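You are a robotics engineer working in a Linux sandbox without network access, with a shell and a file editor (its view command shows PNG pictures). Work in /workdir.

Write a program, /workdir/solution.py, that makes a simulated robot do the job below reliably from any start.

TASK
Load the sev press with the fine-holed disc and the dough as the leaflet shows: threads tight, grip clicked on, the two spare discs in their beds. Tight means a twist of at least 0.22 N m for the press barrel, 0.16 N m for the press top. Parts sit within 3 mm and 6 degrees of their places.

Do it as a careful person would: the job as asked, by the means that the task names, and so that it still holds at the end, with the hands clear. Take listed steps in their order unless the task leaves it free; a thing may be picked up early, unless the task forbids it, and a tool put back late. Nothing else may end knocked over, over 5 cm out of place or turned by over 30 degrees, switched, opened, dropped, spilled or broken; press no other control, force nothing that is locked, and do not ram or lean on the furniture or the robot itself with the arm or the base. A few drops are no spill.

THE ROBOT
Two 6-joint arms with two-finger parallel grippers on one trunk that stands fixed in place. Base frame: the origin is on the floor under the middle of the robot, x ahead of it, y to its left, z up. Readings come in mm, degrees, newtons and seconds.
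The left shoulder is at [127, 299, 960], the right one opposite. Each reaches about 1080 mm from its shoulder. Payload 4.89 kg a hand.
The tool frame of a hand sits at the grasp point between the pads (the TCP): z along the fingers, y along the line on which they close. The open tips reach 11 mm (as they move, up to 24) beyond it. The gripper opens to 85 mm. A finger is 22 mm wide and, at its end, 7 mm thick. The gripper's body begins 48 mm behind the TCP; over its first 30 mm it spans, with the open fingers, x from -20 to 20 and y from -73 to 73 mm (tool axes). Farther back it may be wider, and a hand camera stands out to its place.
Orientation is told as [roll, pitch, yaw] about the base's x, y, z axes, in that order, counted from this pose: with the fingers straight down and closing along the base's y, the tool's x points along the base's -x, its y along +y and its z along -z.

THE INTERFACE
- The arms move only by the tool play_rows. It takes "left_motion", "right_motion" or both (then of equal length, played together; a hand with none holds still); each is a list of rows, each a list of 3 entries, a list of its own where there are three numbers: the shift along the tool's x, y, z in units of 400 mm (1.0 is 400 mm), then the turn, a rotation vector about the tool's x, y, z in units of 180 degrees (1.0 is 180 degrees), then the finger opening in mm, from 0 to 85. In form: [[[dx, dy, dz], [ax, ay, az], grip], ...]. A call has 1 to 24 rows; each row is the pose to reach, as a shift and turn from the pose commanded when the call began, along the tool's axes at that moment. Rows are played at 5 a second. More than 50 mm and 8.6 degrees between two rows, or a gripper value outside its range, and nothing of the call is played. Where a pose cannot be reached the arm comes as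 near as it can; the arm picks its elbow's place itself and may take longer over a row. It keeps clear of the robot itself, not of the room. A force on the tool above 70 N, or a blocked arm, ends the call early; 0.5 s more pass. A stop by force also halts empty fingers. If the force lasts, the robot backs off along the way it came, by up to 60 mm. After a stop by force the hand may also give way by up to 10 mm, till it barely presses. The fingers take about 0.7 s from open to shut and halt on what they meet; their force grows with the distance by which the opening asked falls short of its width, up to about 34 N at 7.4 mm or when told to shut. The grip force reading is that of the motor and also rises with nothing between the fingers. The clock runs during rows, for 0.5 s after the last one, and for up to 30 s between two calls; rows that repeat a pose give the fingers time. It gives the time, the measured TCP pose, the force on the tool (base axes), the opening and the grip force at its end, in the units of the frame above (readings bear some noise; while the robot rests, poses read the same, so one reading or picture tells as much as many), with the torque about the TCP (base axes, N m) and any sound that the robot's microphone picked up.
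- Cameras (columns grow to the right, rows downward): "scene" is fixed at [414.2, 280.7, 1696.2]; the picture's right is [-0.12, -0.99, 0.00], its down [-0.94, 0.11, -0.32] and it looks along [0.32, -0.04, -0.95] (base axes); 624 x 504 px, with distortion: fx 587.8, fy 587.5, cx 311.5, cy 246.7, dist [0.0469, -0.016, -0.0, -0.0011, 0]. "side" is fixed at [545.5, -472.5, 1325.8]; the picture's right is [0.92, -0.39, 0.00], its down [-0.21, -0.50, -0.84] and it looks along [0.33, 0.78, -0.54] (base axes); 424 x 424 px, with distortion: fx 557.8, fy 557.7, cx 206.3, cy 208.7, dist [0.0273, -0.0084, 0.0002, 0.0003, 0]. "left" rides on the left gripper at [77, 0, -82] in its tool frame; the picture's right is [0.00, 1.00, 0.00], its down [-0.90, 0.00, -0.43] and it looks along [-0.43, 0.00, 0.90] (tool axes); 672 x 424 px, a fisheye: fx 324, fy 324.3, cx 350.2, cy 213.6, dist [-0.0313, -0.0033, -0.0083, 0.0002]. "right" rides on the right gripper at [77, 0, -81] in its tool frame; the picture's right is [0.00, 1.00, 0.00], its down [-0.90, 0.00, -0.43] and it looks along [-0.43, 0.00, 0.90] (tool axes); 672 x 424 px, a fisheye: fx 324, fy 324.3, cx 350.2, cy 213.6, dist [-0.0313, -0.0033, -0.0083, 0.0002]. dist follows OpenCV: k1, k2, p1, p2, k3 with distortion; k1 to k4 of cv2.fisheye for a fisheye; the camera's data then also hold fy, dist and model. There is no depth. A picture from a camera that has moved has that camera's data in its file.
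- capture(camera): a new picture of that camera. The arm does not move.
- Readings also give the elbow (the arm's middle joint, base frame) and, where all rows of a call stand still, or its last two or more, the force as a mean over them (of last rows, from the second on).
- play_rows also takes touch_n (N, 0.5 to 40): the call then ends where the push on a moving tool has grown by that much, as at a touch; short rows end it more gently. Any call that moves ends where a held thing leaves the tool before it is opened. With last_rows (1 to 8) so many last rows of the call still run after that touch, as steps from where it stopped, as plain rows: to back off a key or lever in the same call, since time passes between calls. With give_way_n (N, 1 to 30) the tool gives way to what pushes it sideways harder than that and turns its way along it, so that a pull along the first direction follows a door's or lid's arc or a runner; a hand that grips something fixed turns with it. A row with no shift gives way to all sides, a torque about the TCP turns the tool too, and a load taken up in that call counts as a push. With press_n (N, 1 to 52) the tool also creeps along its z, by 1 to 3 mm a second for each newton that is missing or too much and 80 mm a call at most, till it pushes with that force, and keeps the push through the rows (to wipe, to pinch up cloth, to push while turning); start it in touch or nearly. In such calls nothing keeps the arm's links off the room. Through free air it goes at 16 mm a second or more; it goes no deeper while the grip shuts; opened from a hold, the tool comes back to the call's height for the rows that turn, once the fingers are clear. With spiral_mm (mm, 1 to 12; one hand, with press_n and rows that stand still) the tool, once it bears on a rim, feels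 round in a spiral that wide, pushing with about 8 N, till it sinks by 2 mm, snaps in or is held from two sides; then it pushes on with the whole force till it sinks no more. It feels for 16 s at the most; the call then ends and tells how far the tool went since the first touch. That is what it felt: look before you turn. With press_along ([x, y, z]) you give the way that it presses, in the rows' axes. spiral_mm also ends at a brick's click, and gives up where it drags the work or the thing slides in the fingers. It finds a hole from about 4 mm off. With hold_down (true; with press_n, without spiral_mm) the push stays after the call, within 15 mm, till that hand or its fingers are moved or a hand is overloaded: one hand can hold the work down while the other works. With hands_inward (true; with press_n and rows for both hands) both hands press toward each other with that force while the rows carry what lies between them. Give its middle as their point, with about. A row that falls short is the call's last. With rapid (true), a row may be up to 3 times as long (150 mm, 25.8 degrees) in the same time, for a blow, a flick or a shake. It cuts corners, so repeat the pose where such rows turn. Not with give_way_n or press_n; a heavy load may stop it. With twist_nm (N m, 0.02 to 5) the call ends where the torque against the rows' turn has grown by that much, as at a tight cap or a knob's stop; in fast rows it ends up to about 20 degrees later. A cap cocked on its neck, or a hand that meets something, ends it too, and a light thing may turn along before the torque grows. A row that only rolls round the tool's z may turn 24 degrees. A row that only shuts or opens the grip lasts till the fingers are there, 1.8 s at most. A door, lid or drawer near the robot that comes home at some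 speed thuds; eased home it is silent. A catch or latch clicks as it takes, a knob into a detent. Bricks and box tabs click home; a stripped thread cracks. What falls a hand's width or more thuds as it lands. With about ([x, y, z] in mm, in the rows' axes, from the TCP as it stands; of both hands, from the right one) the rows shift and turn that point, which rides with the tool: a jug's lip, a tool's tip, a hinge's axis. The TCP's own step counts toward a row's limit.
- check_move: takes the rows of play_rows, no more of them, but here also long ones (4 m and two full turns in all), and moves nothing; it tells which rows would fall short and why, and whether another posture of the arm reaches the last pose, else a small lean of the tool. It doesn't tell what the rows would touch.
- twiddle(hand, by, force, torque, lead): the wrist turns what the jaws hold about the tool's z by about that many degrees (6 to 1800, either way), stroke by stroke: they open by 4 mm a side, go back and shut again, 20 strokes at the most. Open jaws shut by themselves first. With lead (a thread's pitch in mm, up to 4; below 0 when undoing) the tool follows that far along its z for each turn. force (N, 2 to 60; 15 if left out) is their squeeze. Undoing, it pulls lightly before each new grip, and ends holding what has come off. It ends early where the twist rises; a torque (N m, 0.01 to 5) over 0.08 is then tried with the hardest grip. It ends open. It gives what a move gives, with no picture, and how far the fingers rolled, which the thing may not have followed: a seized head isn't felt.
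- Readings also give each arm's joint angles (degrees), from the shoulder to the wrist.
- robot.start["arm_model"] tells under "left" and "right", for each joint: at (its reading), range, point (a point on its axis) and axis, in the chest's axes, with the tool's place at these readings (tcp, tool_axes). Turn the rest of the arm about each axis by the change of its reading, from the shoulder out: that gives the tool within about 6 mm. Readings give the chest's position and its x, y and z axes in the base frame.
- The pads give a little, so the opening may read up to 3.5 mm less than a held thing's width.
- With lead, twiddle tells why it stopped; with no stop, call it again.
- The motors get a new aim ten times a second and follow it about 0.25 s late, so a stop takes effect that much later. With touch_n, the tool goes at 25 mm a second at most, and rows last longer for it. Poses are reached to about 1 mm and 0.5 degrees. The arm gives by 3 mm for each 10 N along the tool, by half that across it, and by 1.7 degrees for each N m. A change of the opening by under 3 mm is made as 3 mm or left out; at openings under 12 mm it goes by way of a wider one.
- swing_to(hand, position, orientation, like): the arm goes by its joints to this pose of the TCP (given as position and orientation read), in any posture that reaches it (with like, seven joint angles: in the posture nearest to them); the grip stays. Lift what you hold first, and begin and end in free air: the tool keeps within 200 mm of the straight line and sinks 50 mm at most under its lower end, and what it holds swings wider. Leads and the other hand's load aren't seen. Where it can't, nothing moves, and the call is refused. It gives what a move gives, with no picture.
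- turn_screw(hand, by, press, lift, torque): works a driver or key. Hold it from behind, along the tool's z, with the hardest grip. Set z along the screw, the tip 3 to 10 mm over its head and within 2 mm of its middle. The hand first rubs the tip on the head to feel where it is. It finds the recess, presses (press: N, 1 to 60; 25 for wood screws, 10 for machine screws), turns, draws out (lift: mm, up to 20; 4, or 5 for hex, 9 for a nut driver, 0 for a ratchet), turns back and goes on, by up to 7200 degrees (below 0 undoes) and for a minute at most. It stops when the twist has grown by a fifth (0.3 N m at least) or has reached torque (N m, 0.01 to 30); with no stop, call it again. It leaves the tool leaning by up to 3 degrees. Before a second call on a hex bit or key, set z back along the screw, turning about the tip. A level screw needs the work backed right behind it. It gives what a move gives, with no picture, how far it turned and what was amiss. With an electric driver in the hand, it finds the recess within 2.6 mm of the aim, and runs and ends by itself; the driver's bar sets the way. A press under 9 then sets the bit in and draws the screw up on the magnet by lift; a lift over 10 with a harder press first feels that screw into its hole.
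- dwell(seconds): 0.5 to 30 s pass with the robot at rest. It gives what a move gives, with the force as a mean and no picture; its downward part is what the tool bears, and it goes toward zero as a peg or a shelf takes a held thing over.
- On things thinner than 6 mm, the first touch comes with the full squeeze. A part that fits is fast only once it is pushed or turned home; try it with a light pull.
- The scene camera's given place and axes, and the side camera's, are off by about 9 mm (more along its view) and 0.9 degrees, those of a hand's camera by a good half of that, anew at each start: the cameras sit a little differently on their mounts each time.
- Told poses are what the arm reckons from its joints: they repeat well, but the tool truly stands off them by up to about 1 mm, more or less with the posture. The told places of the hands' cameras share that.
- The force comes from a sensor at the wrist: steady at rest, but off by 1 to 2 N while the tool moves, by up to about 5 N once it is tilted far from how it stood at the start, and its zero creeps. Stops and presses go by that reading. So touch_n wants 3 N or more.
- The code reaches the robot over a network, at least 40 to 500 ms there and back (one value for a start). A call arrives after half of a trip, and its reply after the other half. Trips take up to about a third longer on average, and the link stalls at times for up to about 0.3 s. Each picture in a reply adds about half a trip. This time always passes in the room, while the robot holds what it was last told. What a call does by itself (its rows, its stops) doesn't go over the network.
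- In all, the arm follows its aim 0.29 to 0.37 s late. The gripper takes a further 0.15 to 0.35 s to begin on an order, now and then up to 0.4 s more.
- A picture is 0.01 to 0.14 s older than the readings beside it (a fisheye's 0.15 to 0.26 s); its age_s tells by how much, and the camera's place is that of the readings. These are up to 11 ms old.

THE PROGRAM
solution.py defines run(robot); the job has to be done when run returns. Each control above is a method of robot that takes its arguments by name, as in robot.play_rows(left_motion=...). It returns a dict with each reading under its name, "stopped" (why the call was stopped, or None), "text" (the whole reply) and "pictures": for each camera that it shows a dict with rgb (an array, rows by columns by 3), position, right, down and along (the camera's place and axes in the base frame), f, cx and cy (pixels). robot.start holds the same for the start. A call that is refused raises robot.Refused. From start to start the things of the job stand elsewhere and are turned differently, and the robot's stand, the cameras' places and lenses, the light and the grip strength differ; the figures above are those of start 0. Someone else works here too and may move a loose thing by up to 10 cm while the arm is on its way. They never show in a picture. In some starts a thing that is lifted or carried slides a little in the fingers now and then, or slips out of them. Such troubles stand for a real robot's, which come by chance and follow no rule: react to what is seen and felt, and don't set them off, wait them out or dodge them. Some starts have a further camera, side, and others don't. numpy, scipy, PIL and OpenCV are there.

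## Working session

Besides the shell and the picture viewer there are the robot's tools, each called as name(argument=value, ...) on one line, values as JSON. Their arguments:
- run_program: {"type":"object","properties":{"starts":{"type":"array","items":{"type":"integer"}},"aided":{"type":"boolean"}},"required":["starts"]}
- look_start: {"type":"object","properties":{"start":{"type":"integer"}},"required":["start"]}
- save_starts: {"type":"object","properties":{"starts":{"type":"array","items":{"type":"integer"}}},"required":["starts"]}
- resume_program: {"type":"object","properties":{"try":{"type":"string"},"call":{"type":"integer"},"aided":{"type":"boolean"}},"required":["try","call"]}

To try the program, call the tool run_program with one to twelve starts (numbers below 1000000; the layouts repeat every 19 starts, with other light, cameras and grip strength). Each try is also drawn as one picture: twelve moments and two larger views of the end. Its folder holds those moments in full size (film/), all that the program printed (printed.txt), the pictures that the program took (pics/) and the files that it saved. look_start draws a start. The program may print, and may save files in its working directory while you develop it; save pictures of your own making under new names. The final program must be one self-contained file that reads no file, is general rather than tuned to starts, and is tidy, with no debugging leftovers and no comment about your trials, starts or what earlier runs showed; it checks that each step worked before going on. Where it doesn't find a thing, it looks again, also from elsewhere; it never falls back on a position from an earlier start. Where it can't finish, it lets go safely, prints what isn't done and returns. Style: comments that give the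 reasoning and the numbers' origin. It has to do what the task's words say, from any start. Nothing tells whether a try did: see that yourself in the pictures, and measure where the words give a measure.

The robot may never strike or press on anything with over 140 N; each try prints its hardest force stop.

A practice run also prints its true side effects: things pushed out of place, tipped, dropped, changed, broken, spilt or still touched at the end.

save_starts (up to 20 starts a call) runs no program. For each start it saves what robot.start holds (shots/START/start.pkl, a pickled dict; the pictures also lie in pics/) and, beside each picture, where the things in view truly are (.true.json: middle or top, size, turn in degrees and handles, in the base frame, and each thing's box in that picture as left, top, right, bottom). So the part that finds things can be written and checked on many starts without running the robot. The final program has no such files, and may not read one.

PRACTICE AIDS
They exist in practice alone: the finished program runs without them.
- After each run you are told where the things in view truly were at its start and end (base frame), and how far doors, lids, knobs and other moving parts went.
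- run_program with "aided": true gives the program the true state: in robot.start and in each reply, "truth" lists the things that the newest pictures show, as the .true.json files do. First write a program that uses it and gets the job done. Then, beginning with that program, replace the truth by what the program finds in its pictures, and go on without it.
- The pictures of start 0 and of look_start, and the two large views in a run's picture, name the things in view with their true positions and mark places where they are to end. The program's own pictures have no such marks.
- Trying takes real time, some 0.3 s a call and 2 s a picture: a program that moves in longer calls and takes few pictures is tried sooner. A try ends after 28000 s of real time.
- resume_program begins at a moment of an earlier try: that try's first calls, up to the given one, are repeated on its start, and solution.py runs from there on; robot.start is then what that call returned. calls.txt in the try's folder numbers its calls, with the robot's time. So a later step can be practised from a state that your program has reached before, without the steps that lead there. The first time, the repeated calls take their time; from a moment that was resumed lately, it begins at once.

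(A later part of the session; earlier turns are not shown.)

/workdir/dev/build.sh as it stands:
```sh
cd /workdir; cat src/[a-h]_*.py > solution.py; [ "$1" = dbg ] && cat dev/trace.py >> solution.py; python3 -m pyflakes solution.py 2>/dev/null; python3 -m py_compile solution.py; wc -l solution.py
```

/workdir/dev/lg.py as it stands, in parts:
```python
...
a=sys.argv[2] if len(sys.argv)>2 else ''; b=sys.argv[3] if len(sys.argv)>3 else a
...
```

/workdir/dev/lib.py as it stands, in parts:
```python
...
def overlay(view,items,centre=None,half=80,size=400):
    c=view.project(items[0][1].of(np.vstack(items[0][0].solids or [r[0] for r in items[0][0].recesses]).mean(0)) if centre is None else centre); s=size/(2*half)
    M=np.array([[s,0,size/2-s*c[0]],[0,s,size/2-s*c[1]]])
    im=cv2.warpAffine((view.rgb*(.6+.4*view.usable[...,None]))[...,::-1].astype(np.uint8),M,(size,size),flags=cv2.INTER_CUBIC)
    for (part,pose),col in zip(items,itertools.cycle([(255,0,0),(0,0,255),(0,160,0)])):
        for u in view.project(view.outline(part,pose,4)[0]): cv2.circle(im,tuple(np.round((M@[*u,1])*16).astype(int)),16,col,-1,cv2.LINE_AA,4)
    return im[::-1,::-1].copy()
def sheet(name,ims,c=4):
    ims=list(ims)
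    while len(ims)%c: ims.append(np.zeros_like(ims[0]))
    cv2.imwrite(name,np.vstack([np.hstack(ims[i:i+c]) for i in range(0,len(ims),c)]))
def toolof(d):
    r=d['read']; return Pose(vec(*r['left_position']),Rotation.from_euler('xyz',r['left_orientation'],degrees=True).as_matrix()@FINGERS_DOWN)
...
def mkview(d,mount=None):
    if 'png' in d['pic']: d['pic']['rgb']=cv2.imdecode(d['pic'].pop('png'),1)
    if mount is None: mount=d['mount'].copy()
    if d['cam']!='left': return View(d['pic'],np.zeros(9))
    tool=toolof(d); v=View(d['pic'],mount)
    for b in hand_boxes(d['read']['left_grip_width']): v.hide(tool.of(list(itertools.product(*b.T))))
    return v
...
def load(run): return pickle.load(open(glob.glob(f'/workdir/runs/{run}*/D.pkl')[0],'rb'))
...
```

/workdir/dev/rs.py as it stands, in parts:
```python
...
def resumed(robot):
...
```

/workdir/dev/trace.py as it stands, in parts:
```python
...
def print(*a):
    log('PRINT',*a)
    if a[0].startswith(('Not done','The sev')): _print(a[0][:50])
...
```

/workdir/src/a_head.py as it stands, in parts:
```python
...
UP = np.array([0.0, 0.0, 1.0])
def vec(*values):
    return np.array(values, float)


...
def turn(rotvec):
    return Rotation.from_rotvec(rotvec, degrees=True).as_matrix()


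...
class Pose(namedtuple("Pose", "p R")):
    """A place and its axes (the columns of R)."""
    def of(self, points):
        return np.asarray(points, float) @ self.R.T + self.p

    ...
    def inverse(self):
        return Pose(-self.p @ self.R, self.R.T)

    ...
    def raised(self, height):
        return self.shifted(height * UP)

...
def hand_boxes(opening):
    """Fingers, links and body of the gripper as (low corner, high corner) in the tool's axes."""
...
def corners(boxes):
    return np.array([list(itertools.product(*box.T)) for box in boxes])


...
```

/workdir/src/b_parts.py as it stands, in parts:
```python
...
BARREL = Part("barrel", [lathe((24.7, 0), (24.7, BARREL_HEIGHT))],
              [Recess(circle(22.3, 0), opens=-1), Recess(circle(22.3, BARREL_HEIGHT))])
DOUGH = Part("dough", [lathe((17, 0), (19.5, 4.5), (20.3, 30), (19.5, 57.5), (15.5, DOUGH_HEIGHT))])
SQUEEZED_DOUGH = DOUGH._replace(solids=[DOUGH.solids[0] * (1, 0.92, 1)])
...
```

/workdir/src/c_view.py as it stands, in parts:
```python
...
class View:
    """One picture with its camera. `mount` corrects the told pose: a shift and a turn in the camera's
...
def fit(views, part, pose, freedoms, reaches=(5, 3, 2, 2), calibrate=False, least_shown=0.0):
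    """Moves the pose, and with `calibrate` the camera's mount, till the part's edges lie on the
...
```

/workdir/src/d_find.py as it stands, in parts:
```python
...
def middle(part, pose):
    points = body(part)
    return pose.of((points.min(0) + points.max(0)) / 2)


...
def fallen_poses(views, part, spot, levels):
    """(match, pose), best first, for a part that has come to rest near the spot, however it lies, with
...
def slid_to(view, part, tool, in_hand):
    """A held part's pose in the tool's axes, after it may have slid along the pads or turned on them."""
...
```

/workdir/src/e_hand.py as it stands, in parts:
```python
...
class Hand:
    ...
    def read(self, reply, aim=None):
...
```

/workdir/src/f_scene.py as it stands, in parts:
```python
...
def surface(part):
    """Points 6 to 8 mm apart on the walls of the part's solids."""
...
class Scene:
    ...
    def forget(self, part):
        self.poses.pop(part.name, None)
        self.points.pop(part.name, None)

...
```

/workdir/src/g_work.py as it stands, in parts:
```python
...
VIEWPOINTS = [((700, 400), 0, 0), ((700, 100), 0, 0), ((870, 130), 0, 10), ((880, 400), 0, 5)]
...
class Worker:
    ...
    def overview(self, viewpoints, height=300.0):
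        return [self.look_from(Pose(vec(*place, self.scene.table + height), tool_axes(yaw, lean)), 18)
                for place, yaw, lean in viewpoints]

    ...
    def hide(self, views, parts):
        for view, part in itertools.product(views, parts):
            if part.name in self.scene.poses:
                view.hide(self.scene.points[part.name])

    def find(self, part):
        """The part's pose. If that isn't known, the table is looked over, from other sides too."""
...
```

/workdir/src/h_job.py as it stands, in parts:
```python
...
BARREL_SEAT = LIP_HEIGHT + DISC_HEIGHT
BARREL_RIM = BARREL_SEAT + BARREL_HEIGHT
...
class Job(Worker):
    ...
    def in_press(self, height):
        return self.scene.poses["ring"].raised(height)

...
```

```bash
cd /workdir && python3 - <<'E'
from PIL import Image
ims=[Image.open(f'runs/081_start91/pics/{n}_left.png') for n in (414,443,449,464)]
W=Image.new('RGB',(1344,848))
for i,m in enumerate(ims): W.paste(m,(672*(i%2),424*(i//2)))
W.save('/tmp/a.png')
E
cat dev/trace.py; cat dev/lg.py; cat dev/lib.py; cp -r src old/src8; sh dev/build.sh dbg
```

```text
# ======== development tracer (not part of the final program)
import pickle,traceback,sys,time
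np.set_printoptions(precision=1,suppress=True,linewidth=250)
LOG=open('log.txt','w'); _print=print
def log(*a): _print(*a,file=LOG,flush=True)
def print(*a):
    log('PRINT',*a)
    if a[0].startswith(('Not done','The sev')): _print(a[0][:50])
TN={'ring':'six-sided ring','barrel':'press barrel','dough':'potato dough roll','top':'press top','grip':'wooden palm grip','stand':'sev press stand'}
def fmt(x):
    if isinstance(x,Pose): return '<%s y%.1f t%.1f>'%(x.p,x.yaw,x.tilt)
    if isinstance(x,Part): return x.name
    if isinstance(x,Grasp): return 'G(%d,%d,%d,%d)'%x[1:]
    if isinstance(x,(float,np.floating)): return '%.2f'%x
    if isinstance(x,tuple): return '('+' '.join(map(fmt,x))+')'
    if isinstance(x,dict): return ' '.join('%s %.2f'%(k[:7],v) for k,v in x.items())
    if isinstance(x,list): return '[%d]'%len(x)
    if isinstance(x,(View,Worker,Scene,Hand)) or callable(x): return ''
    return str(x)
class Spy:
    def __init__(s,robot):
        s._r=robot; s.start=robot.start; s.Refused=robot.Refused; s.D=[]; s.last=robot.start; s.n=0; s.T={}
    def __getattr__(s,k):
        def f(**kw):
            r=getattr(s._r,k)(**kw); s.n+=1
            fr=sys._getframe(1); names=[]
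            while fr and len(names)<7: names.append(fr.f_code.co_name); fr=fr.f_back
            who='<'.join([n for n in names if n not in('play','move','w','<lambda>','attempt')][:2])
            if k=='capture':
                T={t['name']:t for t in r.get('truth') or []}
                pic=dict(r['pictures'][kw['camera']]); pic['png']=cv2.imencode('.png',np.asarray(pic.pop('rgb'),np.uint8))[1]
                J=JOB[0]
                s.D.append(dict(n=s.n,who=who,cam=kw['camera'],pic=pic,read={a:b for a,b in s.last.items() if a.startswith('left')},truth=T,mount=J.hand.mount.copy(),held=J.held and J.held.name,in_hand=J.in_hand and tuple(J.in_hand),poses={a:tuple(b) for a,b in J.scene.poses.items()},step=STEP[0]))
                log('[%d] capture #%d'%(s.n,len(s.D)-1),who)
                for n,t in T.items():
                    o=s.T.get(n)
                    if 'shirt' not in n and o and (norm(vec(*o['centre'])-t['centre'])>1.8 or abs(o['tilt']-t['tilt'])>1): log('      TRUE',n,t['centre'],t['yaw'],t['tilt'],t['foot_top_z']); s.T[n]=t
                    s.T.setdefault(n,t)
            elif 'left_position' in r:
                s.last=r
                if 'right_motion' in kw: log('   R',vec(*r['right_position']),'F',vec(*r['right_ft_force']),'w',r['right_grip_width'],r['right_grip_force'],'elbow',r['right_joint angles'][3])
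                log('[%d]'%s.n,who,vec(*r['left_position']),vec(*r['left_orientation']),'F',vec(*r['left_ft_force']),'T',r['left_wrist_torque'][2],'w',r['left_grip_width'],r['left_grip_force'],('HEARD '+str(r['heard'])) if r.get('heard') else '',('touch' if 'changed by as much' in r['stopped'] else 'STOP '+r['stopped']) if r.get('stopped') else '')
            return r
        return f
JOB=[None]; STEP=['']; QUIET=[0]
def traced(f,name,quiet=False):
    def w(*a,**k):
        if a and isinstance(a[0],Worker): JOB[0]=a[0]
        if name=='attempt': STEP[0]=a[1].name; log('=====',a[1].name,'t=%.0f'%a[0].hand.robot.last['time'])
        t=time.process_time(); QUIET[0]+=quiet
        try: r=f(*a,**k)
        finally: QUIET[0]-=quiet
        if name=='slid_to':
            if r is not a[3]: log('   SLID',a[1].name,r.p-a[3].p,turn_between(a[3].R,r.R))
        elif name=='stray_spots': log('   strays',r)
        elif not QUIET[0] and name!='attempt': log('   >',name,' '.join(fmt(x) for x in a if not(isinstance(x,np.ndarray) and x.ndim>1)),'->',fmt(r),'%.1fs'%(time.process_time()-t))
        if name=='update':
            for n,p in a[0].poses.items(): log('        ',n,fmt(p))
        if name=='calibrate': log('   mount',a[0].hand.mount.round(2).tolist())
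        return r
    return w
for _c,_ns in ((Job,'attempt calibrate plan try_top_on_barrel insert screw_on feel_top push_stand look_closely pinch plan_shove'),):
    for _n in _ns.split():
        if hasattr(_c,_n): setattr(_c,_n,traced(getattr(_c,_n),_n,_n=='look_closely'))
Scene.update=traced(Scene.update,'update',True)
for _n,_q in (('fit',0),('locate',1),('find_stand',1),('read_disc',0),('slid_to',1),('stray_spots',1),('calibrate_roughly',1)): globals()[_n]=traced(globals()[_n],_n,_q)
_run=run
def run(robot):
    robot=Spy(robot)
    try: _run(robot)
    except Exception: log(traceback.format_exc()); _print(traceback.format_exc()[-700:])
    pickle.dump(robot.D,open('D.pkl','wb'))
import sys,re,glob
# usage: lg.py run [first step regex] [last step regex]
L=open(glob.glob(f'/workdir/runs/{sys.argv[1]}/log.txt')[0]).read().split('\n')
a=sys.argv[2] if len(sys.argv)>2 else ''; b=sys.argv[3] if len(sys.argv)>3 else a
on=not a; seen=False; out=[]
for l in L:
    if l.startswith('====='):
        if a and seen and not re.search(b,l): break
        if a and re.search(a,l): on=True
        if on and a and re.search(b,l): seen=True
    if not on or re.match(r'\[\d+\] look<',l): continue
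    l=re.sub(r' +',' ',l).replace('[ ','[').replace(' ]',']').replace('<fetch','').replace(' 0.0s','')
    l=re.sub(r'capture (#\d+).*',r'\1',l)
    m=re.match(r'\[\d+\] (settle|tighten|travel<look_at|travel<overview)',l)
    if m and m.group(1).startswith('travel') and 'STOP' not in l and 'HEARD' not in l: continue
    if m and out and re.match(r'\[\d+\] '+m.group(1),out[-1]) and 'HEARD' not in out[-1]: l+=' +'+'+'*out[-1].count('+'); out.pop()
    out.append(l[:200])
print('\n'.join(out))
import glob,pickle,sys,json
for f in sorted(glob.glob('/workdir/src/[a-y]_*.py')): exec(compile(open(f).read(),f,'exec'))
np.set_printoptions(precision=2,suppress=True,linewidth=170)
def overlay(view,items,centre=None,half=80,size=400):
    c=view.project(items[0][1].of(np.vstack(items[0][0].solids or [r[0] for r in items[0][0].recesses]).mean(0)) if centre is None else centre); s=size/(2*half)
    M=np.array([[s,0,size/2-s*c[0]],[0,s,size/2-s*c[1]]])
    im=cv2.warpAffine((view.rgb*(.6+.4*view.usable[...,None]))[...,::-1].astype(np.uint8),M,(size,size),flags=cv2.INTER_CUBIC)
    for (part,pose),col in zip(items,itertools.cycle([(255,0,0),(0,0,255),(0,160,0)])):
        for u in view.project(view.outline(part,pose,4)[0]): cv2.circle(im,tuple(np.round((M@[*u,1])*16).astype(int)),16,col,-1,cv2.LINE_AA,4)
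    return im[::-1,::-1].copy()
def sheet(name,ims,c=4):
    ims=list(ims)
    while len(ims)%c: ims.append(np.zeros_like(ims[0]))
    cv2.imwrite(name,np.vstack([np.hstack(ims[i:i+c]) for i in range(0,len(ims),c)]))
def toolof(d):
    r=d['read']; return Pose(vec(*r['left_position']),Rotation.from_euler('xyz',r['left_orientation'],degrees=True).as_matrix()@FINGERS_DOWN)
def mount0(D): return np.r_[np.zeros(6),np.mean([toolof(d).of(CAMERA_PLACE)-d['pic']['position'] for d in D if d['cam']=='left'],0)]
def mkview(d,mount=None):
    if 'png' in d['pic']: d['pic']['rgb']=cv2.imdecode(d['pic'].pop('png'),1)
    if mount is None: mount=d['mount'].copy()
    if d['cam']!='left': return View(d['pic'],np.zeros(9))
    tool=toolof(d); v=View(d['pic'],mount)
    for b in hand_boxes(d['read']['left_grip_width']): v.hide(tool.of(list(itertools.product(*b.T))))
    return v
def tpose(t):
    if t['tilt']>45:
        R=turn(t['yaw']*UP)@turn(vec(0,90,0)); return Pose(vec(*t['centre'])-52.5*R[:,2],R)
    return upright([*t['centre'][:2],t['foot_top_z'][0]],t['yaw'])
def load(run): return pickle.load(open(glob.glob(f'/workdir/runs/{run}*/D.pkl')[0],'rb'))
def shapefit(sets,make,x,fr=SLIDE_SPIN):
    def cost(x):
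        part=make(*x); r=[]
        for vs,g in sets:
            p,m=fit(vs,part,g,fr,(2,2))
            for v in vs:
                X,n=v.outline(part,p); u=v.project(X); mi,h=v.nearest_edges(u,n,2.5); k=(sample(v.usable,u[None])[0]>.99); r+=list(np.where(h>5,mi,2)[k])
        return np.mean(np.log1p((np.array(r)/.5)**2))
    x=np.array(x,float); best=cost(x); b0=best
    for st in (.8,.4,.2,.1):
        for _ in range(3):
            for i in range(len(x)):
                for s in (st,-st):
                    y=x.copy(); y[i]+=s; c=cost(y)
                    if c<best: best,x=c,y; break
    print(x,round(b0,3),round(best,3)); return x
def loadk(k): return pickle.load(open(glob.glob(f'/workdir/runs/01[78]_start{k}/D.pkl')[0],'rb'))
def alltruth(D):
    T={}
    for d in D: T.update(d['truth'])
    return T

PARTS={p.name:p for p in [STAND,*DISCS.values(),RING,BARREL,DOUGH,PLUNGER,TOP,GRIP]}
TN={'ring':'six-sided ring','barrel':'press barrel','dough':'potato dough roll','top':'press top','grip':'wooden palm grip','stand':'sev press stand'}

class FakeRobot:
    Refused=KeyError
    def __init__(s,d): s.start={**d['read'],**{k.replace('left','right'):v for k,v in d['read'].items()}}
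PARTS={p.name:p for p in [STAND,LEAFLET,RING,BARREL,DOUGH,PLUNGER,TOP,GRIP,*DISCS.values()]}
def mkjob(D,n):
    d=[d for d in D if d['n']>=n][0]; J=Job(FakeRobot(d)); d0=[x for x in D if 'star disc' in x['step']][0]
    J.scene.table=d['poses']['stand'][0][2]
    for k,p in d0['poses'].items():
        if k.endswith('disc'): J.scene.note_post(PARTS[k],p[0])
        if k!='leaflet': J.scene.firm_ground.append(middle(PARTS[k],Pose(*p)))
    for k,p in d['poses'].items():
        if k in PARTS: J.scene.note(PARTS[k],Pose(*p))
    J.scene.firm_ground+=list(J.scene.points['stand'][::10]); J.scene.points['other things']=np.zeros((0,3))
    return J
1920 solution.pyTraceback (most recent call last):
  File "<stdin>", line 2, in <module>
    fp = builtins.open(filename, "rb")
FileNotFoundError: [Errno 2] No such file or directory: 'runs/081_start91/pics/414_left.png'
```

View /tmp/a.png

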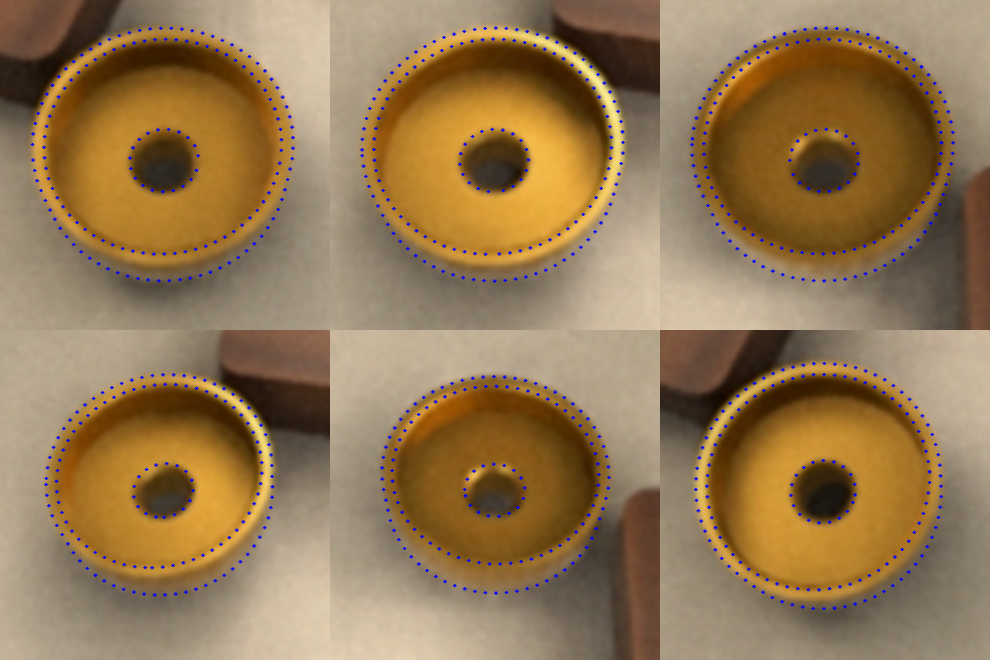

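```bash
cd /workdir && ls runs/081_start91/pics/*.png | xargs -n1 basename | tr '\n' ' ' | sed 's/_left.png//g' | cut -c200-1000; grep -c capture runs/081_start91/calls.txt; grep capture runs/081_start91/calls.txt | head -3; cp solution.py /tmp/dbg.py; sh dev/build.sh
```

```text
2 255 265 272 278 287 292 300 303 306 309 312 316 319 322 325 329 332 335 344 353 359 368 374 383 389 397 406 409 458 461 464 494 500 503 506 509 513 516 519 523 526 529 532 535 539 542 545 548 551 554 557 560 563 567 570 574 577 580 583 586 589 592 595 599 602 605 608 611 614 617 621 625 628 631 634 637 640 643 646 649 652 655 659 662 665 668 671 674 678 681 684 687 692 695 698 701 704 707 710 713 716 719 722 727 
143
4 6.3 s capture
7 11.1 s capture
10 15.1 s capture
1846 solution.py
```

```bash
cd /workdir && python3 - <<'E'
from PIL import Image
import glob,os
caps=[int(l.split()[0]) for l in open('runs/081_start91/calls.txt') if 'capture' in l]
pics=sorted(p for p in glob.glob('runs/081_start91/pics/*_left.png'))[1:]
print(len(caps),len(pics))
m=dict(zip(caps,pics))
print({k:os.path.basename(v) for k,v in m.items() if 400<k<470})
ims=[Image.open(m[n]) for n in (414,443,449,464)]
W=Image.new('RGB',(1344,848))
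for i,x in enumerate(ims): W.paste(x,(672*(i%2),424*(i//2)))
W.save('/tmp/d91.png')
E
```

```text
143 143
{408: '458_left.png', 411: '461_left.png', 414: '464_left.png', 443: '494_left.png', 449: '500_left.png', 452: '503_left.png', 455: '506_left.png', 458: '509_left.png', 461: '513_left.png', 464: '516_left.png', 467: '519_left.png'}
```

View /tmp/d91.png

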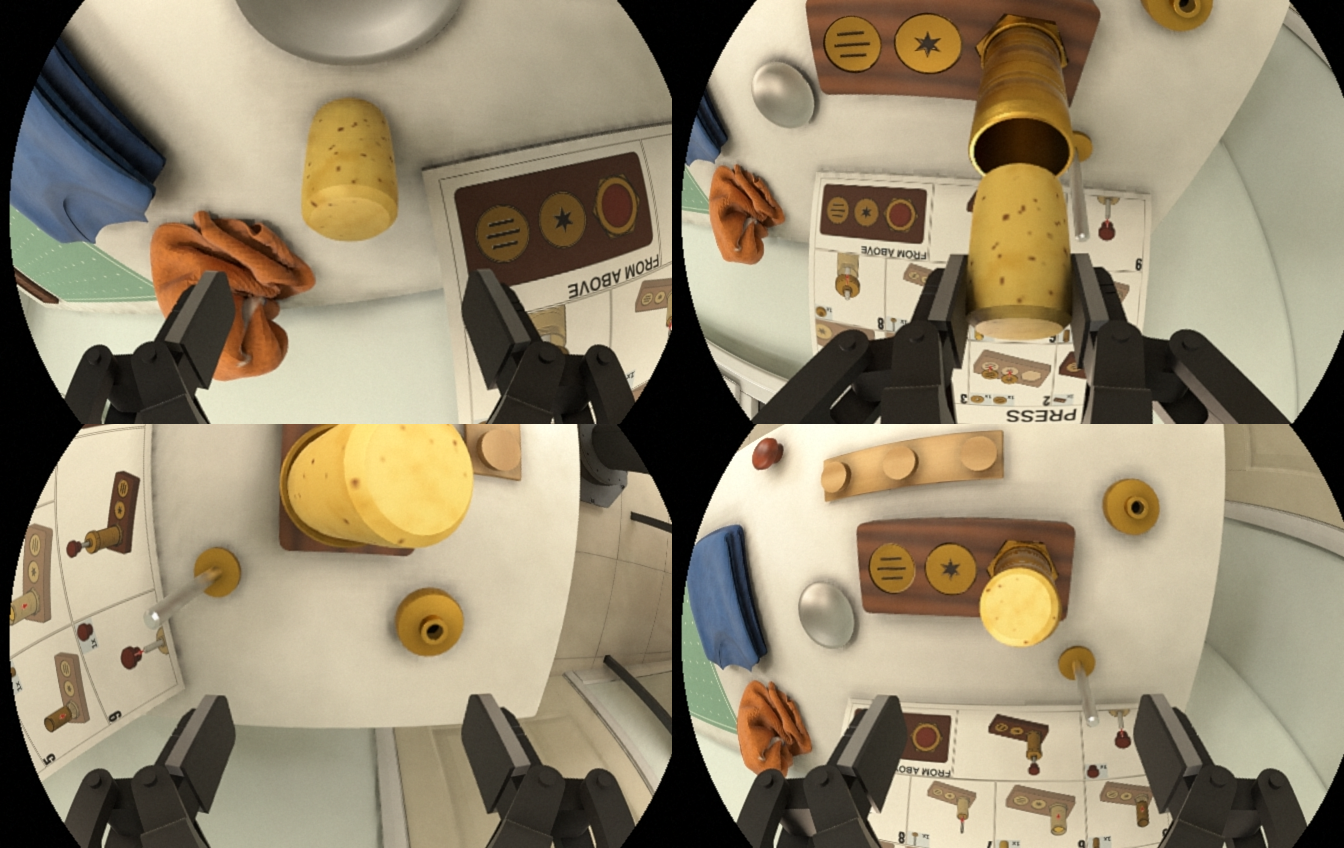

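```bash
cd /workdir && sh dev/build.sh dbg
```

```text
1920 solution.py
```

run_program(starts=[91], aided=true)

```text
start 91: the program ran to its end; ended at 926 s after 468 calls; force stops 0; side effects: none; picture: runs/082_start91/film.png
truly, at the start (base frame, mm): sev press stand middle [857.0, 229.0, 754.0], turned -94.0 degrees; six-sided ring middle [697.0, 379.0, 749.0], turned -63.0 degrees; fine-holed disc middle [747.0, 173.0, 761.0], turned -90.0 degrees; potato dough roll middle [987.0, 20.0, 770.0], turned 157.0 degrees; plunger middle [973.0, 351.0, 795.0], turned 99.0 degrees; star disc middle [747.0, 95.0, 761.0], turned -90.0 degrees; slotted disc middle [747.0, 251.0, 761.0], turned -90.0 degrees; press barrel middle [948.0, 445.0, 765.0], turned -44.0 degrees; press top middle [795.0, 399.0, 753.0], turned -22.0 degrees; wooden palm grip middle [687.0, -14.0, 759.0], turned 103.0 degrees; folded blue t-shirt middle [875.0, -178.0, 771.0], turned -89.0 degrees; folded blue t-shirt middle [873.0, -175.0, 750.0], turned -91.0 degrees; disc board middle [747.0, 173.0, 750.0], turned -90.0 degrees; steel saucer middle [907.0, 50.0, 745.0], turned 180.0 degrees
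truly, at the end (base frame, mm): sev press stand middle [857.0, 229.0, 754.0], turned -94.0 degrees; six-sided ring middle [861.0, 290.0, 770.0], turned -38.0 degrees; fine-holed disc middle [861.0, 290.0, 766.0], turned -88.0 degrees; potato dough roll middle [859.0, 291.0, 797.0], turned -157.0 degrees; plunger middle [862.0, 290.0, 882.0], turned 100.0 degrees; star disc middle [857.0, 223.0, 765.0], turned -94.0 degrees; slotted disc middle [852.0, 160.0, 765.0], turned -94.0 degrees; press barrel middle [861.0, 290.0, 820.0], turned -71.0 degrees; press top middle [861.0, 290.0, 874.0], turned 1.0 degrees; wooden palm grip middle [862.0, 290.0, 943.0], turned 109.0 degrees; disc board middle [747.0, 173.0, 750.0], turned -90.0 degrees
The sev press is loaded.
```

```bash
cd /workdir && python3 dev/lg.py 082_start91 "dough" | cut -c1-170 | head -50; cat > /tmp/t.py <<'E'
exec(open('/workdir/dev/lib.py').read())
from PIL import Image
D=load('082_start91'); d=[x for x in D if 'dough into' in x['step']][0]
mount=d['mount']
# camera->tool
tool=toolof(d); v=mkview(d); cam_in_tool=tool.inverse()@v.told
def view(n,width):
    p=json.load(open(f'/workdir/runs/081_start91/pics/{n}_left.json')); p['rgb']=np.array(Image.open(f'/workdir/runs/081_start91/pics/{n}_left.png').convert('RGB'))
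    v=View(p,mount); t=v.told@cam_in_tool.inverse()
    for b in corners(hand_boxes(width)): v.hide(t.of(b))
    return v,t
v,t=view(494,36.5); print('tool',t.p,t.yaw,t.tilt)
ring=Pose(*d['poses']['ring']); print(ring.p)
bel=Pose(ring.raised(BARREL_RIM+20).p,turn(t.yaw*UP))
ih=t.inverse()@bel
new=slid_to(v,SQUEEZED_DOUGH,t,ih); print(new is ih,(t@new).p,(t@new).tilt)
ways=t.R.T; sh=np.c_[ways,np.zeros((3,3))]
a,m=fit([v],SQUEEZED_DOUGH,bel,sh,(3,2,2)); print(a.p,m)
b,m=fit([v],SQUEEZED_DOUGH,bel,np.vstack([sh,np.r_[0,0,0,ways[1]]]),(5,3,2,2)); print(b.p,b.tilt,b.heading,m)
sheet('/tmp/b.png',[overlay(v,[(SQUEEZED_DOUGH,x),(BARREL,ring.raised(BARREL_SEAT))],half=130,size=500) for x in (bel,b)],2)
E
python3 /tmp/t.py
```

```text
===== dough into the barrel t=518
 > plan dough [124] [18] 45 [6] -> (G(-20,30,0,0) <[860.5 290. 846.6] y6.5 t0.0>) 0.1s
[269] travel<look_from [979.3 21.1 842.5] [-0.1 -29.8 -19.9] F [0.4 -1.5 1.3] T 0.07 w 85.2 0.1 
[271] #42
 > locate [1] dough <[985.7 19.3 739.8] y-0.0 t0.0> -> (<[985.8 19.9 739.8] y-0.0 t0.0> 0.79)
[272] take [979.4 22.2 842.3] [-0.1 -29.8 -19.9] F [0.9 -2. 1.6] T 0.1 w 59.2 0.0 
[273] take [979.4 22.3 800.9] [-0.1 -29.8 -19.9] F [1.3 -1.5 1.1] T 0.04 w 59.2 0.1 
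[274] take [979.4 22.1 797.1] [-0.1 -29.8 -19.9] F [1. -0.8 1.] T 0.01 w 59.2 0.0 
[275] open_to<pinch [979.4 22.1 797.1] [-0.1 -29.8 -19.9] F [1. -1.2 0.7] T 0.04 w 47.2 0.0 
[276] ease_shut<pinch [979.4 22. 797.5] [0. -30.2 -20.] F [1. -1.6 0.1] T 0.05 w 36.0 1.9 
[277] mean_squeeze<pinch [979.4 22. 797.5] [0. -30.2 -20.] F [0.9 -1.3 0.2] T 0.03 w 36.0 2.1 
[278] mean_squeeze<pinch [979.4 22. 797.5] [0. -30.2 -20.] F [1. -1.5 0.3] T 0.04 w 36.0 2.0 
[279] mean_squeeze<pinch [979.5 22. 797.5] [0. -30.2 -20.] F [1. -1.5 0.4] T 0.04 w 36.0 2.0 
[280] mean_squeeze<pinch [979.5 22. 797.5] [0. -30.2 -20.] F [1. -1.3 0.6] T 0.04 w 36.0 1.9 
[281] mean_squeeze<pinch [979.5 22. 797.5] [0. -30.2 -20.] F [1. -1.4 0.3] T 0.04 w 36.0 1.7 
 > pinch 37.40 -> True
[282] lift<take [979.5 22.1 808.2] [0. -30.2 -20.] F [0.9 -1.6 0.] T 0.04 w 36.0 1.2 
[283] travel<carry [901. 189.9 865.9] [-0.1 -30.3 6.4] F [0.5 -1.7 -0.7] T 0.11 w 36.0 1.8 
[284] travel<carry [853.9 289. 949.6] [-0.1 -30.4 6.4] F [0.3 -1.7 -0.8] T 0.13 w 36.0 1.8 
[286] #43
 TRUE potato dough roll [862.0, 290.0, 922.0] -176.0 1 [892.0, 953.0]
 > locate [1] stand <[856.6 228.2 739.8] y-93.5 t0.0> -> (<[857.1 229.1 739.8] y-93.7 t0.0> 1.00)
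[287] settle<insert [854.2 288.9 933.] [-0.1 -30.4 6.4] F [0.5 -1.8 -0.4] T 0.12 w 36.0 1.1 
[288] lower_to<insert [854.1 289.2 909.1] [-0.1 -30.3 6.4] F [0.5 -1.4 -0.5] T 0.07 w 36.0 1.5 
[289] lower_to<insert [854.5 289.3 901.] [-0.1 -30.3 6.4] F [1.3 -1.6 -0.3] T 0.12 w 36.0 1.3 
 > insert <[860.5 290. 846.4] y6.5 t0.0> 25.21 -> -3.09
[290] open_to<release [854.6 289.3 901.1] [0. -29.9 6.4] F [1.8 -2.2 0.3] T 0.16 w 49.9 0.1 
[291] travel<look_from [860.9 367.1 917.2] [0.1 -0.4 89.9] F [-0.2 0.5 -0.5] T -0.01 w 84.8 0.0 
[293] #44
 TRUE potato dough roll [859.0, 291.0, 797.0] -154.0 0 [767.0, 827.0]
 > locate [1] dough's end <[860.5 290. 766.6] y-93.5 t0.0> 3 -> (<[859.1 291.1 766.6] y-93.5 t0.0> 1.00)
tool [854.35 289.49 949.87] 6.4487199779604625 149.89958381511224
[860.51 290.   760.81]
True [860.51 290.   891.61] 0.0
[859.99 289.4  892.77] 0.6842105263157895
[859.91 289.32 892.85] 2.882913390588508 6.439435169255543 0.7099236641221374
```

View /tmp/b.png

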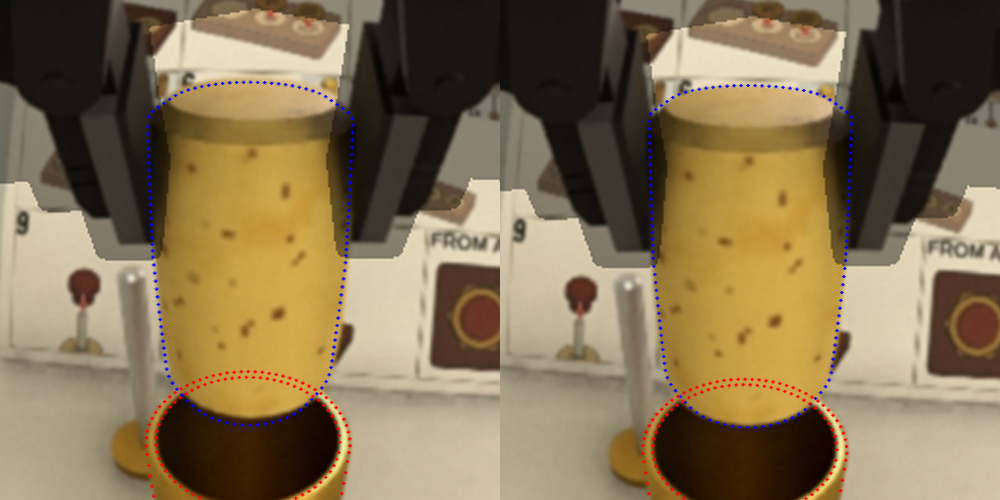

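```bash
cd /workdir && cat > dev/x91.py <<'E'
def _run(robot):
    job,steps=resumed(robot)
    job.scene.forget(DOUGH); job.let_go_at['dough']=job.in_press(BARREL_RIM+15).p
    job.scene.points['seat']=job.in_press(BARREL_RIM).of(surface(DOUGH))
    job.overview(VIEWPOINTS[:1]); del job.scene.points['seat']
    p=job.find(DOUGH); log('FOUND',fmt(p),p.heading)
    pickle.dump(job.scene.points,open('pts.pkl','wb'))
E
python3 dev/rs.py 082_start91 271 "dough into" x91
```

```text
1920 solution.py
```

resume_program(try="081_start91", call=448, aided=true)

```text
start 91: the program ran to its end; ended at 953 s after 34 calls; force stops 0; side effects: none; picture: runs/083_start91/film.png
truly, at the start (base frame, mm): sev press stand middle [857.0, 229.0, 754.0], turned -94.0 degrees; six-sided ring middle [697.0, 379.0, 749.0], turned -63.0 degrees; fine-holed disc middle [747.0, 173.0, 761.0], turned -90.0 degrees; potato dough roll middle [987.0, 20.0, 770.0], turned 157.0 degrees; plunger middle [973.0, 351.0, 795.0], turned 99.0 degrees; star disc middle [747.0, 95.0, 761.0], turned -90.0 degrees; slotted disc middle [747.0, 251.0, 761.0], turned -90.0 degrees; press barrel middle [948.0, 445.0, 765.0], turned -44.0 degrees; press top middle [795.0, 399.0, 753.0], turned -22.0 degrees; wooden palm grip middle [687.0, -14.0, 759.0], turned 103.0 degrees; folded blue t-shirt middle [875.0, -178.0, 771.0], turned -89.0 degrees; folded blue t-shirt middle [873.0, -175.0, 750.0], turned -91.0 degrees; disc board middle [747.0, 173.0, 750.0], turned -90.0 degrees; steel saucer middle [907.0, 50.0, 745.0], turned 180.0 degrees
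truly, at the end (base frame, mm): sev press stand middle [857.0, 229.0, 754.0], turned -94.0 degrees; six-sided ring middle [861.0, 290.0, 770.0], turned -37.0 degrees; fine-holed disc middle [861.0, 290.0, 766.0], turned -167.0 degrees; potato dough roll middle [854.0, 290.0, 887.0], turned -172.0 degrees; plunger middle [973.0, 351.0, 795.0], turned 99.0 degrees; star disc middle [857.0, 221.0, 765.0], turned -93.0 degrees; slotted disc middle [853.0, 160.0, 765.0], turned -93.0 degrees; press barrel middle [861.0, 290.0, 820.0], turned -53.0 degrees; press top middle [795.0, 399.0, 753.0], turned -22.0 degrees; wooden palm grip middle [687.0, -14.0, 759.0], turned 103.0 degrees; disc board middle [747.0, 173.0, 750.0], turned -90.0 degrees; sev press leaflet middle [1128.0, 258.0, 873.0], turned -91.0 degrees; steel saucer middle [907.0, 50.0, 745.0], turned 180.0 degrees
```

```bash
cd /workdir && ls -d runs/083*; python3 dev/lg.py "083*" | cut -c1-190 | head -50
```

```text
runs/083_start91
[1] travel<look_from [700. 399.3 1039.8] [0.1 -0.1 0.1] F [0. 0.7 0.2] T -0.02 w 84.8 0.1 
[3] #0
[4] travel<look_from [700. 399.8 1039.9] [0.1 -0.1 0.2] F [0. 0.5 -0.6] T -0.03 w 84.8 0.3 
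[6] #1
[7] travel<look_from [700.5 99.8 1039.8] [0.1 -0.1 0.2] F [-0.1 1.1 -0.4] T -0.02 w 84.8 0.1 
[9] #2
[10] travel<look_from [869.8 129.7 1039.3] [-0.2 -9.8 0.2] F [-0.9 -0.3 -0.7] T -0.01 w 84.8 0.1 
[12] #3
[13] travel<look_from [880.4 400.3 1040.] [-0.1 -5. 0.] F [0. 0.5 -0.1] T -0.03 w 84.8 0.0 
[15] #4
 > locate [4] stand <[856.6 228.2 739.8] y-93.5 t0.0> -> (<[857.2 229. 739.8] y-93.7 t0.0> 0.99) 0.1s
 > update [4] [4] -> grip 1.00 top 0.99 plunger 0.86 4.3s
 stand <[856.6 228.2 739.8] y-93.5 t0.0>
 grip <[686.5 -13.5 739.8] y-0.0 t0.0>
 plunger <[973.2 351. 739.8] y-0.0 t0.0>
 leaflet <[1031.4 132.5 739.8] y-90.7 t0.0>
 star disc <[856.3 222.2 763.8] y-93.5 t0.0>
 slotted disc <[852.4 160.3 763.8] y-93.5 t0.0>
 ring <[860.5 290. 760.8] y-93.5 t0.0>
 fine-holed disc <[860.6 289.9 764.2] y-93.5 t0.0>
 top <[795.3 398.3 739.8] y-0.0 t0.0>
 barrel <[860.5 290. 766.6] y-93.5 t0.0>
 strays [array([1116.3, -77. , 759.1]), array([846.8, 314.8, 888.])]
[16] travel<look_from [860.7 289.9 986.8] [0.1 0.1 0.1] F [-0.2 0.3 -0.7] T -0.02 w 84.8 0.1 
[18] #5
[19] travel<look_from [860.7 290. 986.7] [0. 0. -80.2] F [-0.1 0.2 -0.5] T -0.01 w 84.8 0.1 
[21] #6
[22] travel<look_from [860.9 290.1 986.5] [0.2 0. 79.9] F [-0.1 0.7 -0.2] T 0.0 w 84.8 0.1 
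[23] travel<look_from [860.8 290. 986.6] [0.2 0. 79.8] F [-0.2 0.6 -0.3] T 0.0 w 84.8 0.1 
[25] #7
 > look_closely dough [860.5 290. 886.6] -> (0.71 <[834.5 336.4 760.1] y-93.7 t90.0>) 3.7s
[26] travel<look_from [846.3 314.6 986.5] [0.2 0. 79.8] F [-0.2 0.2 -0.5] T -0.03 w 84.8 0.0 
[28] #8
[29] travel<look_from [846.4 314.6 986.4] [0.1 0. 0.2] F [-0.4 0.1 -0.1] T -0.02 w 84.8 0.2 
[31] #9
[32] travel<look_from [846.6 314.6 986.3] [0.1 -0.1 -79.9] F [0.1 0.4 0.] T 0.0 w 84.8 0.1 
[34] #10
 > look_closely dough [846.8 314.8 888.] -> (0.64 <[835.8 336.1 770.1] y-93.8 t90.0>) 3.3s
FOUND <[834.5 336.4 760.1] y-93.7 t90.0> -93.71240500570453
```

```bash
cd /workdir && cat > /tmp/t.py <<'E'
exec(open('/workdir/dev/lib.py').read())
import time
D=load('083_start91'); ring=Pose(*D[5]['poses']['ring']); mouth=ring.raised(BARREL_RIM)
print(D[5]['truth'].get('potato dough roll'))
ims=[]
for ids in ((5,6,7),(6,7),(8,10)):
    vs=[mkview(D[i]) for i in ids]
    t=time.time()
    r=fallen_poses(vs,DOUGH,mouth.p,mouth.p[2]-vec(0,10,20,30))
    print(ids,round(time.time()-t,1),[(round(m,2),p.p,round(p.tilt),round(p.heading)) for m,p in r[:4]])
    ims+=[overlay(v,[(DOUGH,r[0][1])],half=110,size=330) for v in vs[:2]]
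sheet('/tmp/b.png',ims,3)
# empty barrel views
for run in ['082_start91']+[f'080_start{k}' for k in range(76,88)]:
    D=load(run); ds=[d for d in D if 'barrel screwed' in d['step']][-2:]
    mouth=Pose(*ds[0]['poses']['ring']).raised(BARREL_RIM); vs=[mkview(d) for d in ds]
    r=fallen_poses(vs,DOUGH,mouth.p,mouth.p[2]-vec(0,10,20,30))
    print(run,[(round(m,2),(middle(DOUGH,p)-mouth.p).round(),round(p.tilt)) for m,p in r[:2]])
E
python3 /tmp/t.py
```

```text
{'name': 'potato dough roll', 'centre': [854.0, 290.0, 887.0], 'size': [41.0, 39.0, 60.0], 'yaw': -172.0, 'tilt': 24, 'foot_top_z': [851.0, 923.0]}
(5, 6, 7) 2.2 [(np.float64(0.81), array([866.51, 291.61, 859.54]), 25, -173), (np.float64(0.81), array([866.51, 291.57, 859.53]), 25, -173), (np.float64(0.76), array([868.06, 289.69, 860.5 ]), 26, -178), (np.float64(0.49), array([854.39, 290.42, 854.01]), 10, -170)]
(6, 7) 1.5 [(np.float64(0.78), array([866.53, 291.54, 859.41]), 25, -173), (np.float64(0.76), array([866.55, 291.53, 859.39]), 25, -173), (np.float64(0.63), array([869.65, 289.26, 861.45]), 29, -180), (np.float64(0.51), array([874.94, 282.22, 861.91]), 90, 138)]
(8, 10) 1.5 [(np.float64(0.78), array([866.54, 291.51, 859.39]), 25, -173), (np.float64(0.76), array([866.54, 291.44, 859.41]), 25, -174), (np.float64(0.44), array([845.08, 279.67, 871.61]), 0, 0), (np.float64(0.44), array([879.11, 279.61, 861.91]), 90, 148)]
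082_start91 [(np.float64(0.43), array([ -8., -15.,   0.]), 0), (np.float64(0.43), array([ -8., -15.,   0.]), 0)]
080_start76 [(np.float64(0.37), array([41.,  4., 23.]), 30), (np.float64(0.32), array([  8.,  18., -10.]), 90)]
080_start77 [(np.float64(0.48), array([ -7., -16.,   0.]), 0), (np.float64(0.39), array([10.,  0.,  6.]), 54)]
080_start78 [(np.float64(0.47), array([-10., -15.,   0.]), 0), (np.float64(0.46), array([-10., -15.,   0.]), 0)]
080_start79 [(np.float64(0.42), array([ -1., -10.,   5.]), 31), (np.float64(0.41), array([  5., -16.,   0.]), 90)]
080_start80 [(np.float64(0.39), array([-3., -9.,  7.]), 33), (np.float64(0.36), array([-0., 11.,  2.]), 29)]
080_start81 [(np.float64(0.52), array([-10., -14.,   0.]), 0), (np.float64(0.43), array([ 1., 10.,  1.]), 30)]
080_start82 [(np.float64(0.43), array([-8., 14.,  0.]), 0), (np.float64(0.43), array([-0., -9.,  2.]), 30)]
080_start83 [(np.float64(0.49), array([-8., 14.,  0.]), 0), (np.float64(0.47), array([ 44., -21.,  10.]), 90)]
080_start84 [(np.float64(0.43), array([ -9., -16.,   0.]), 0), (np.float64(0.41), array([ -1., -11.,   4.]), 31)]
080_start85 [(np.float64(0.44), array([ -8., -15.,   0.]), 0), (np.float64(0.36), array([ -1., -10.,   5.]), 32)]
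080_start86 [(np.float64(0.39), array([-2.,  6.,  0.]), 0), (np.float64(0.38), array([-9., 17., -2.]), 11)]
080_start87 [(np.float64(0.41), array([-1., 10.,  4.]), 32), (np.float64(0.4), array([ -2.,  12., -10.]), 90)]
```

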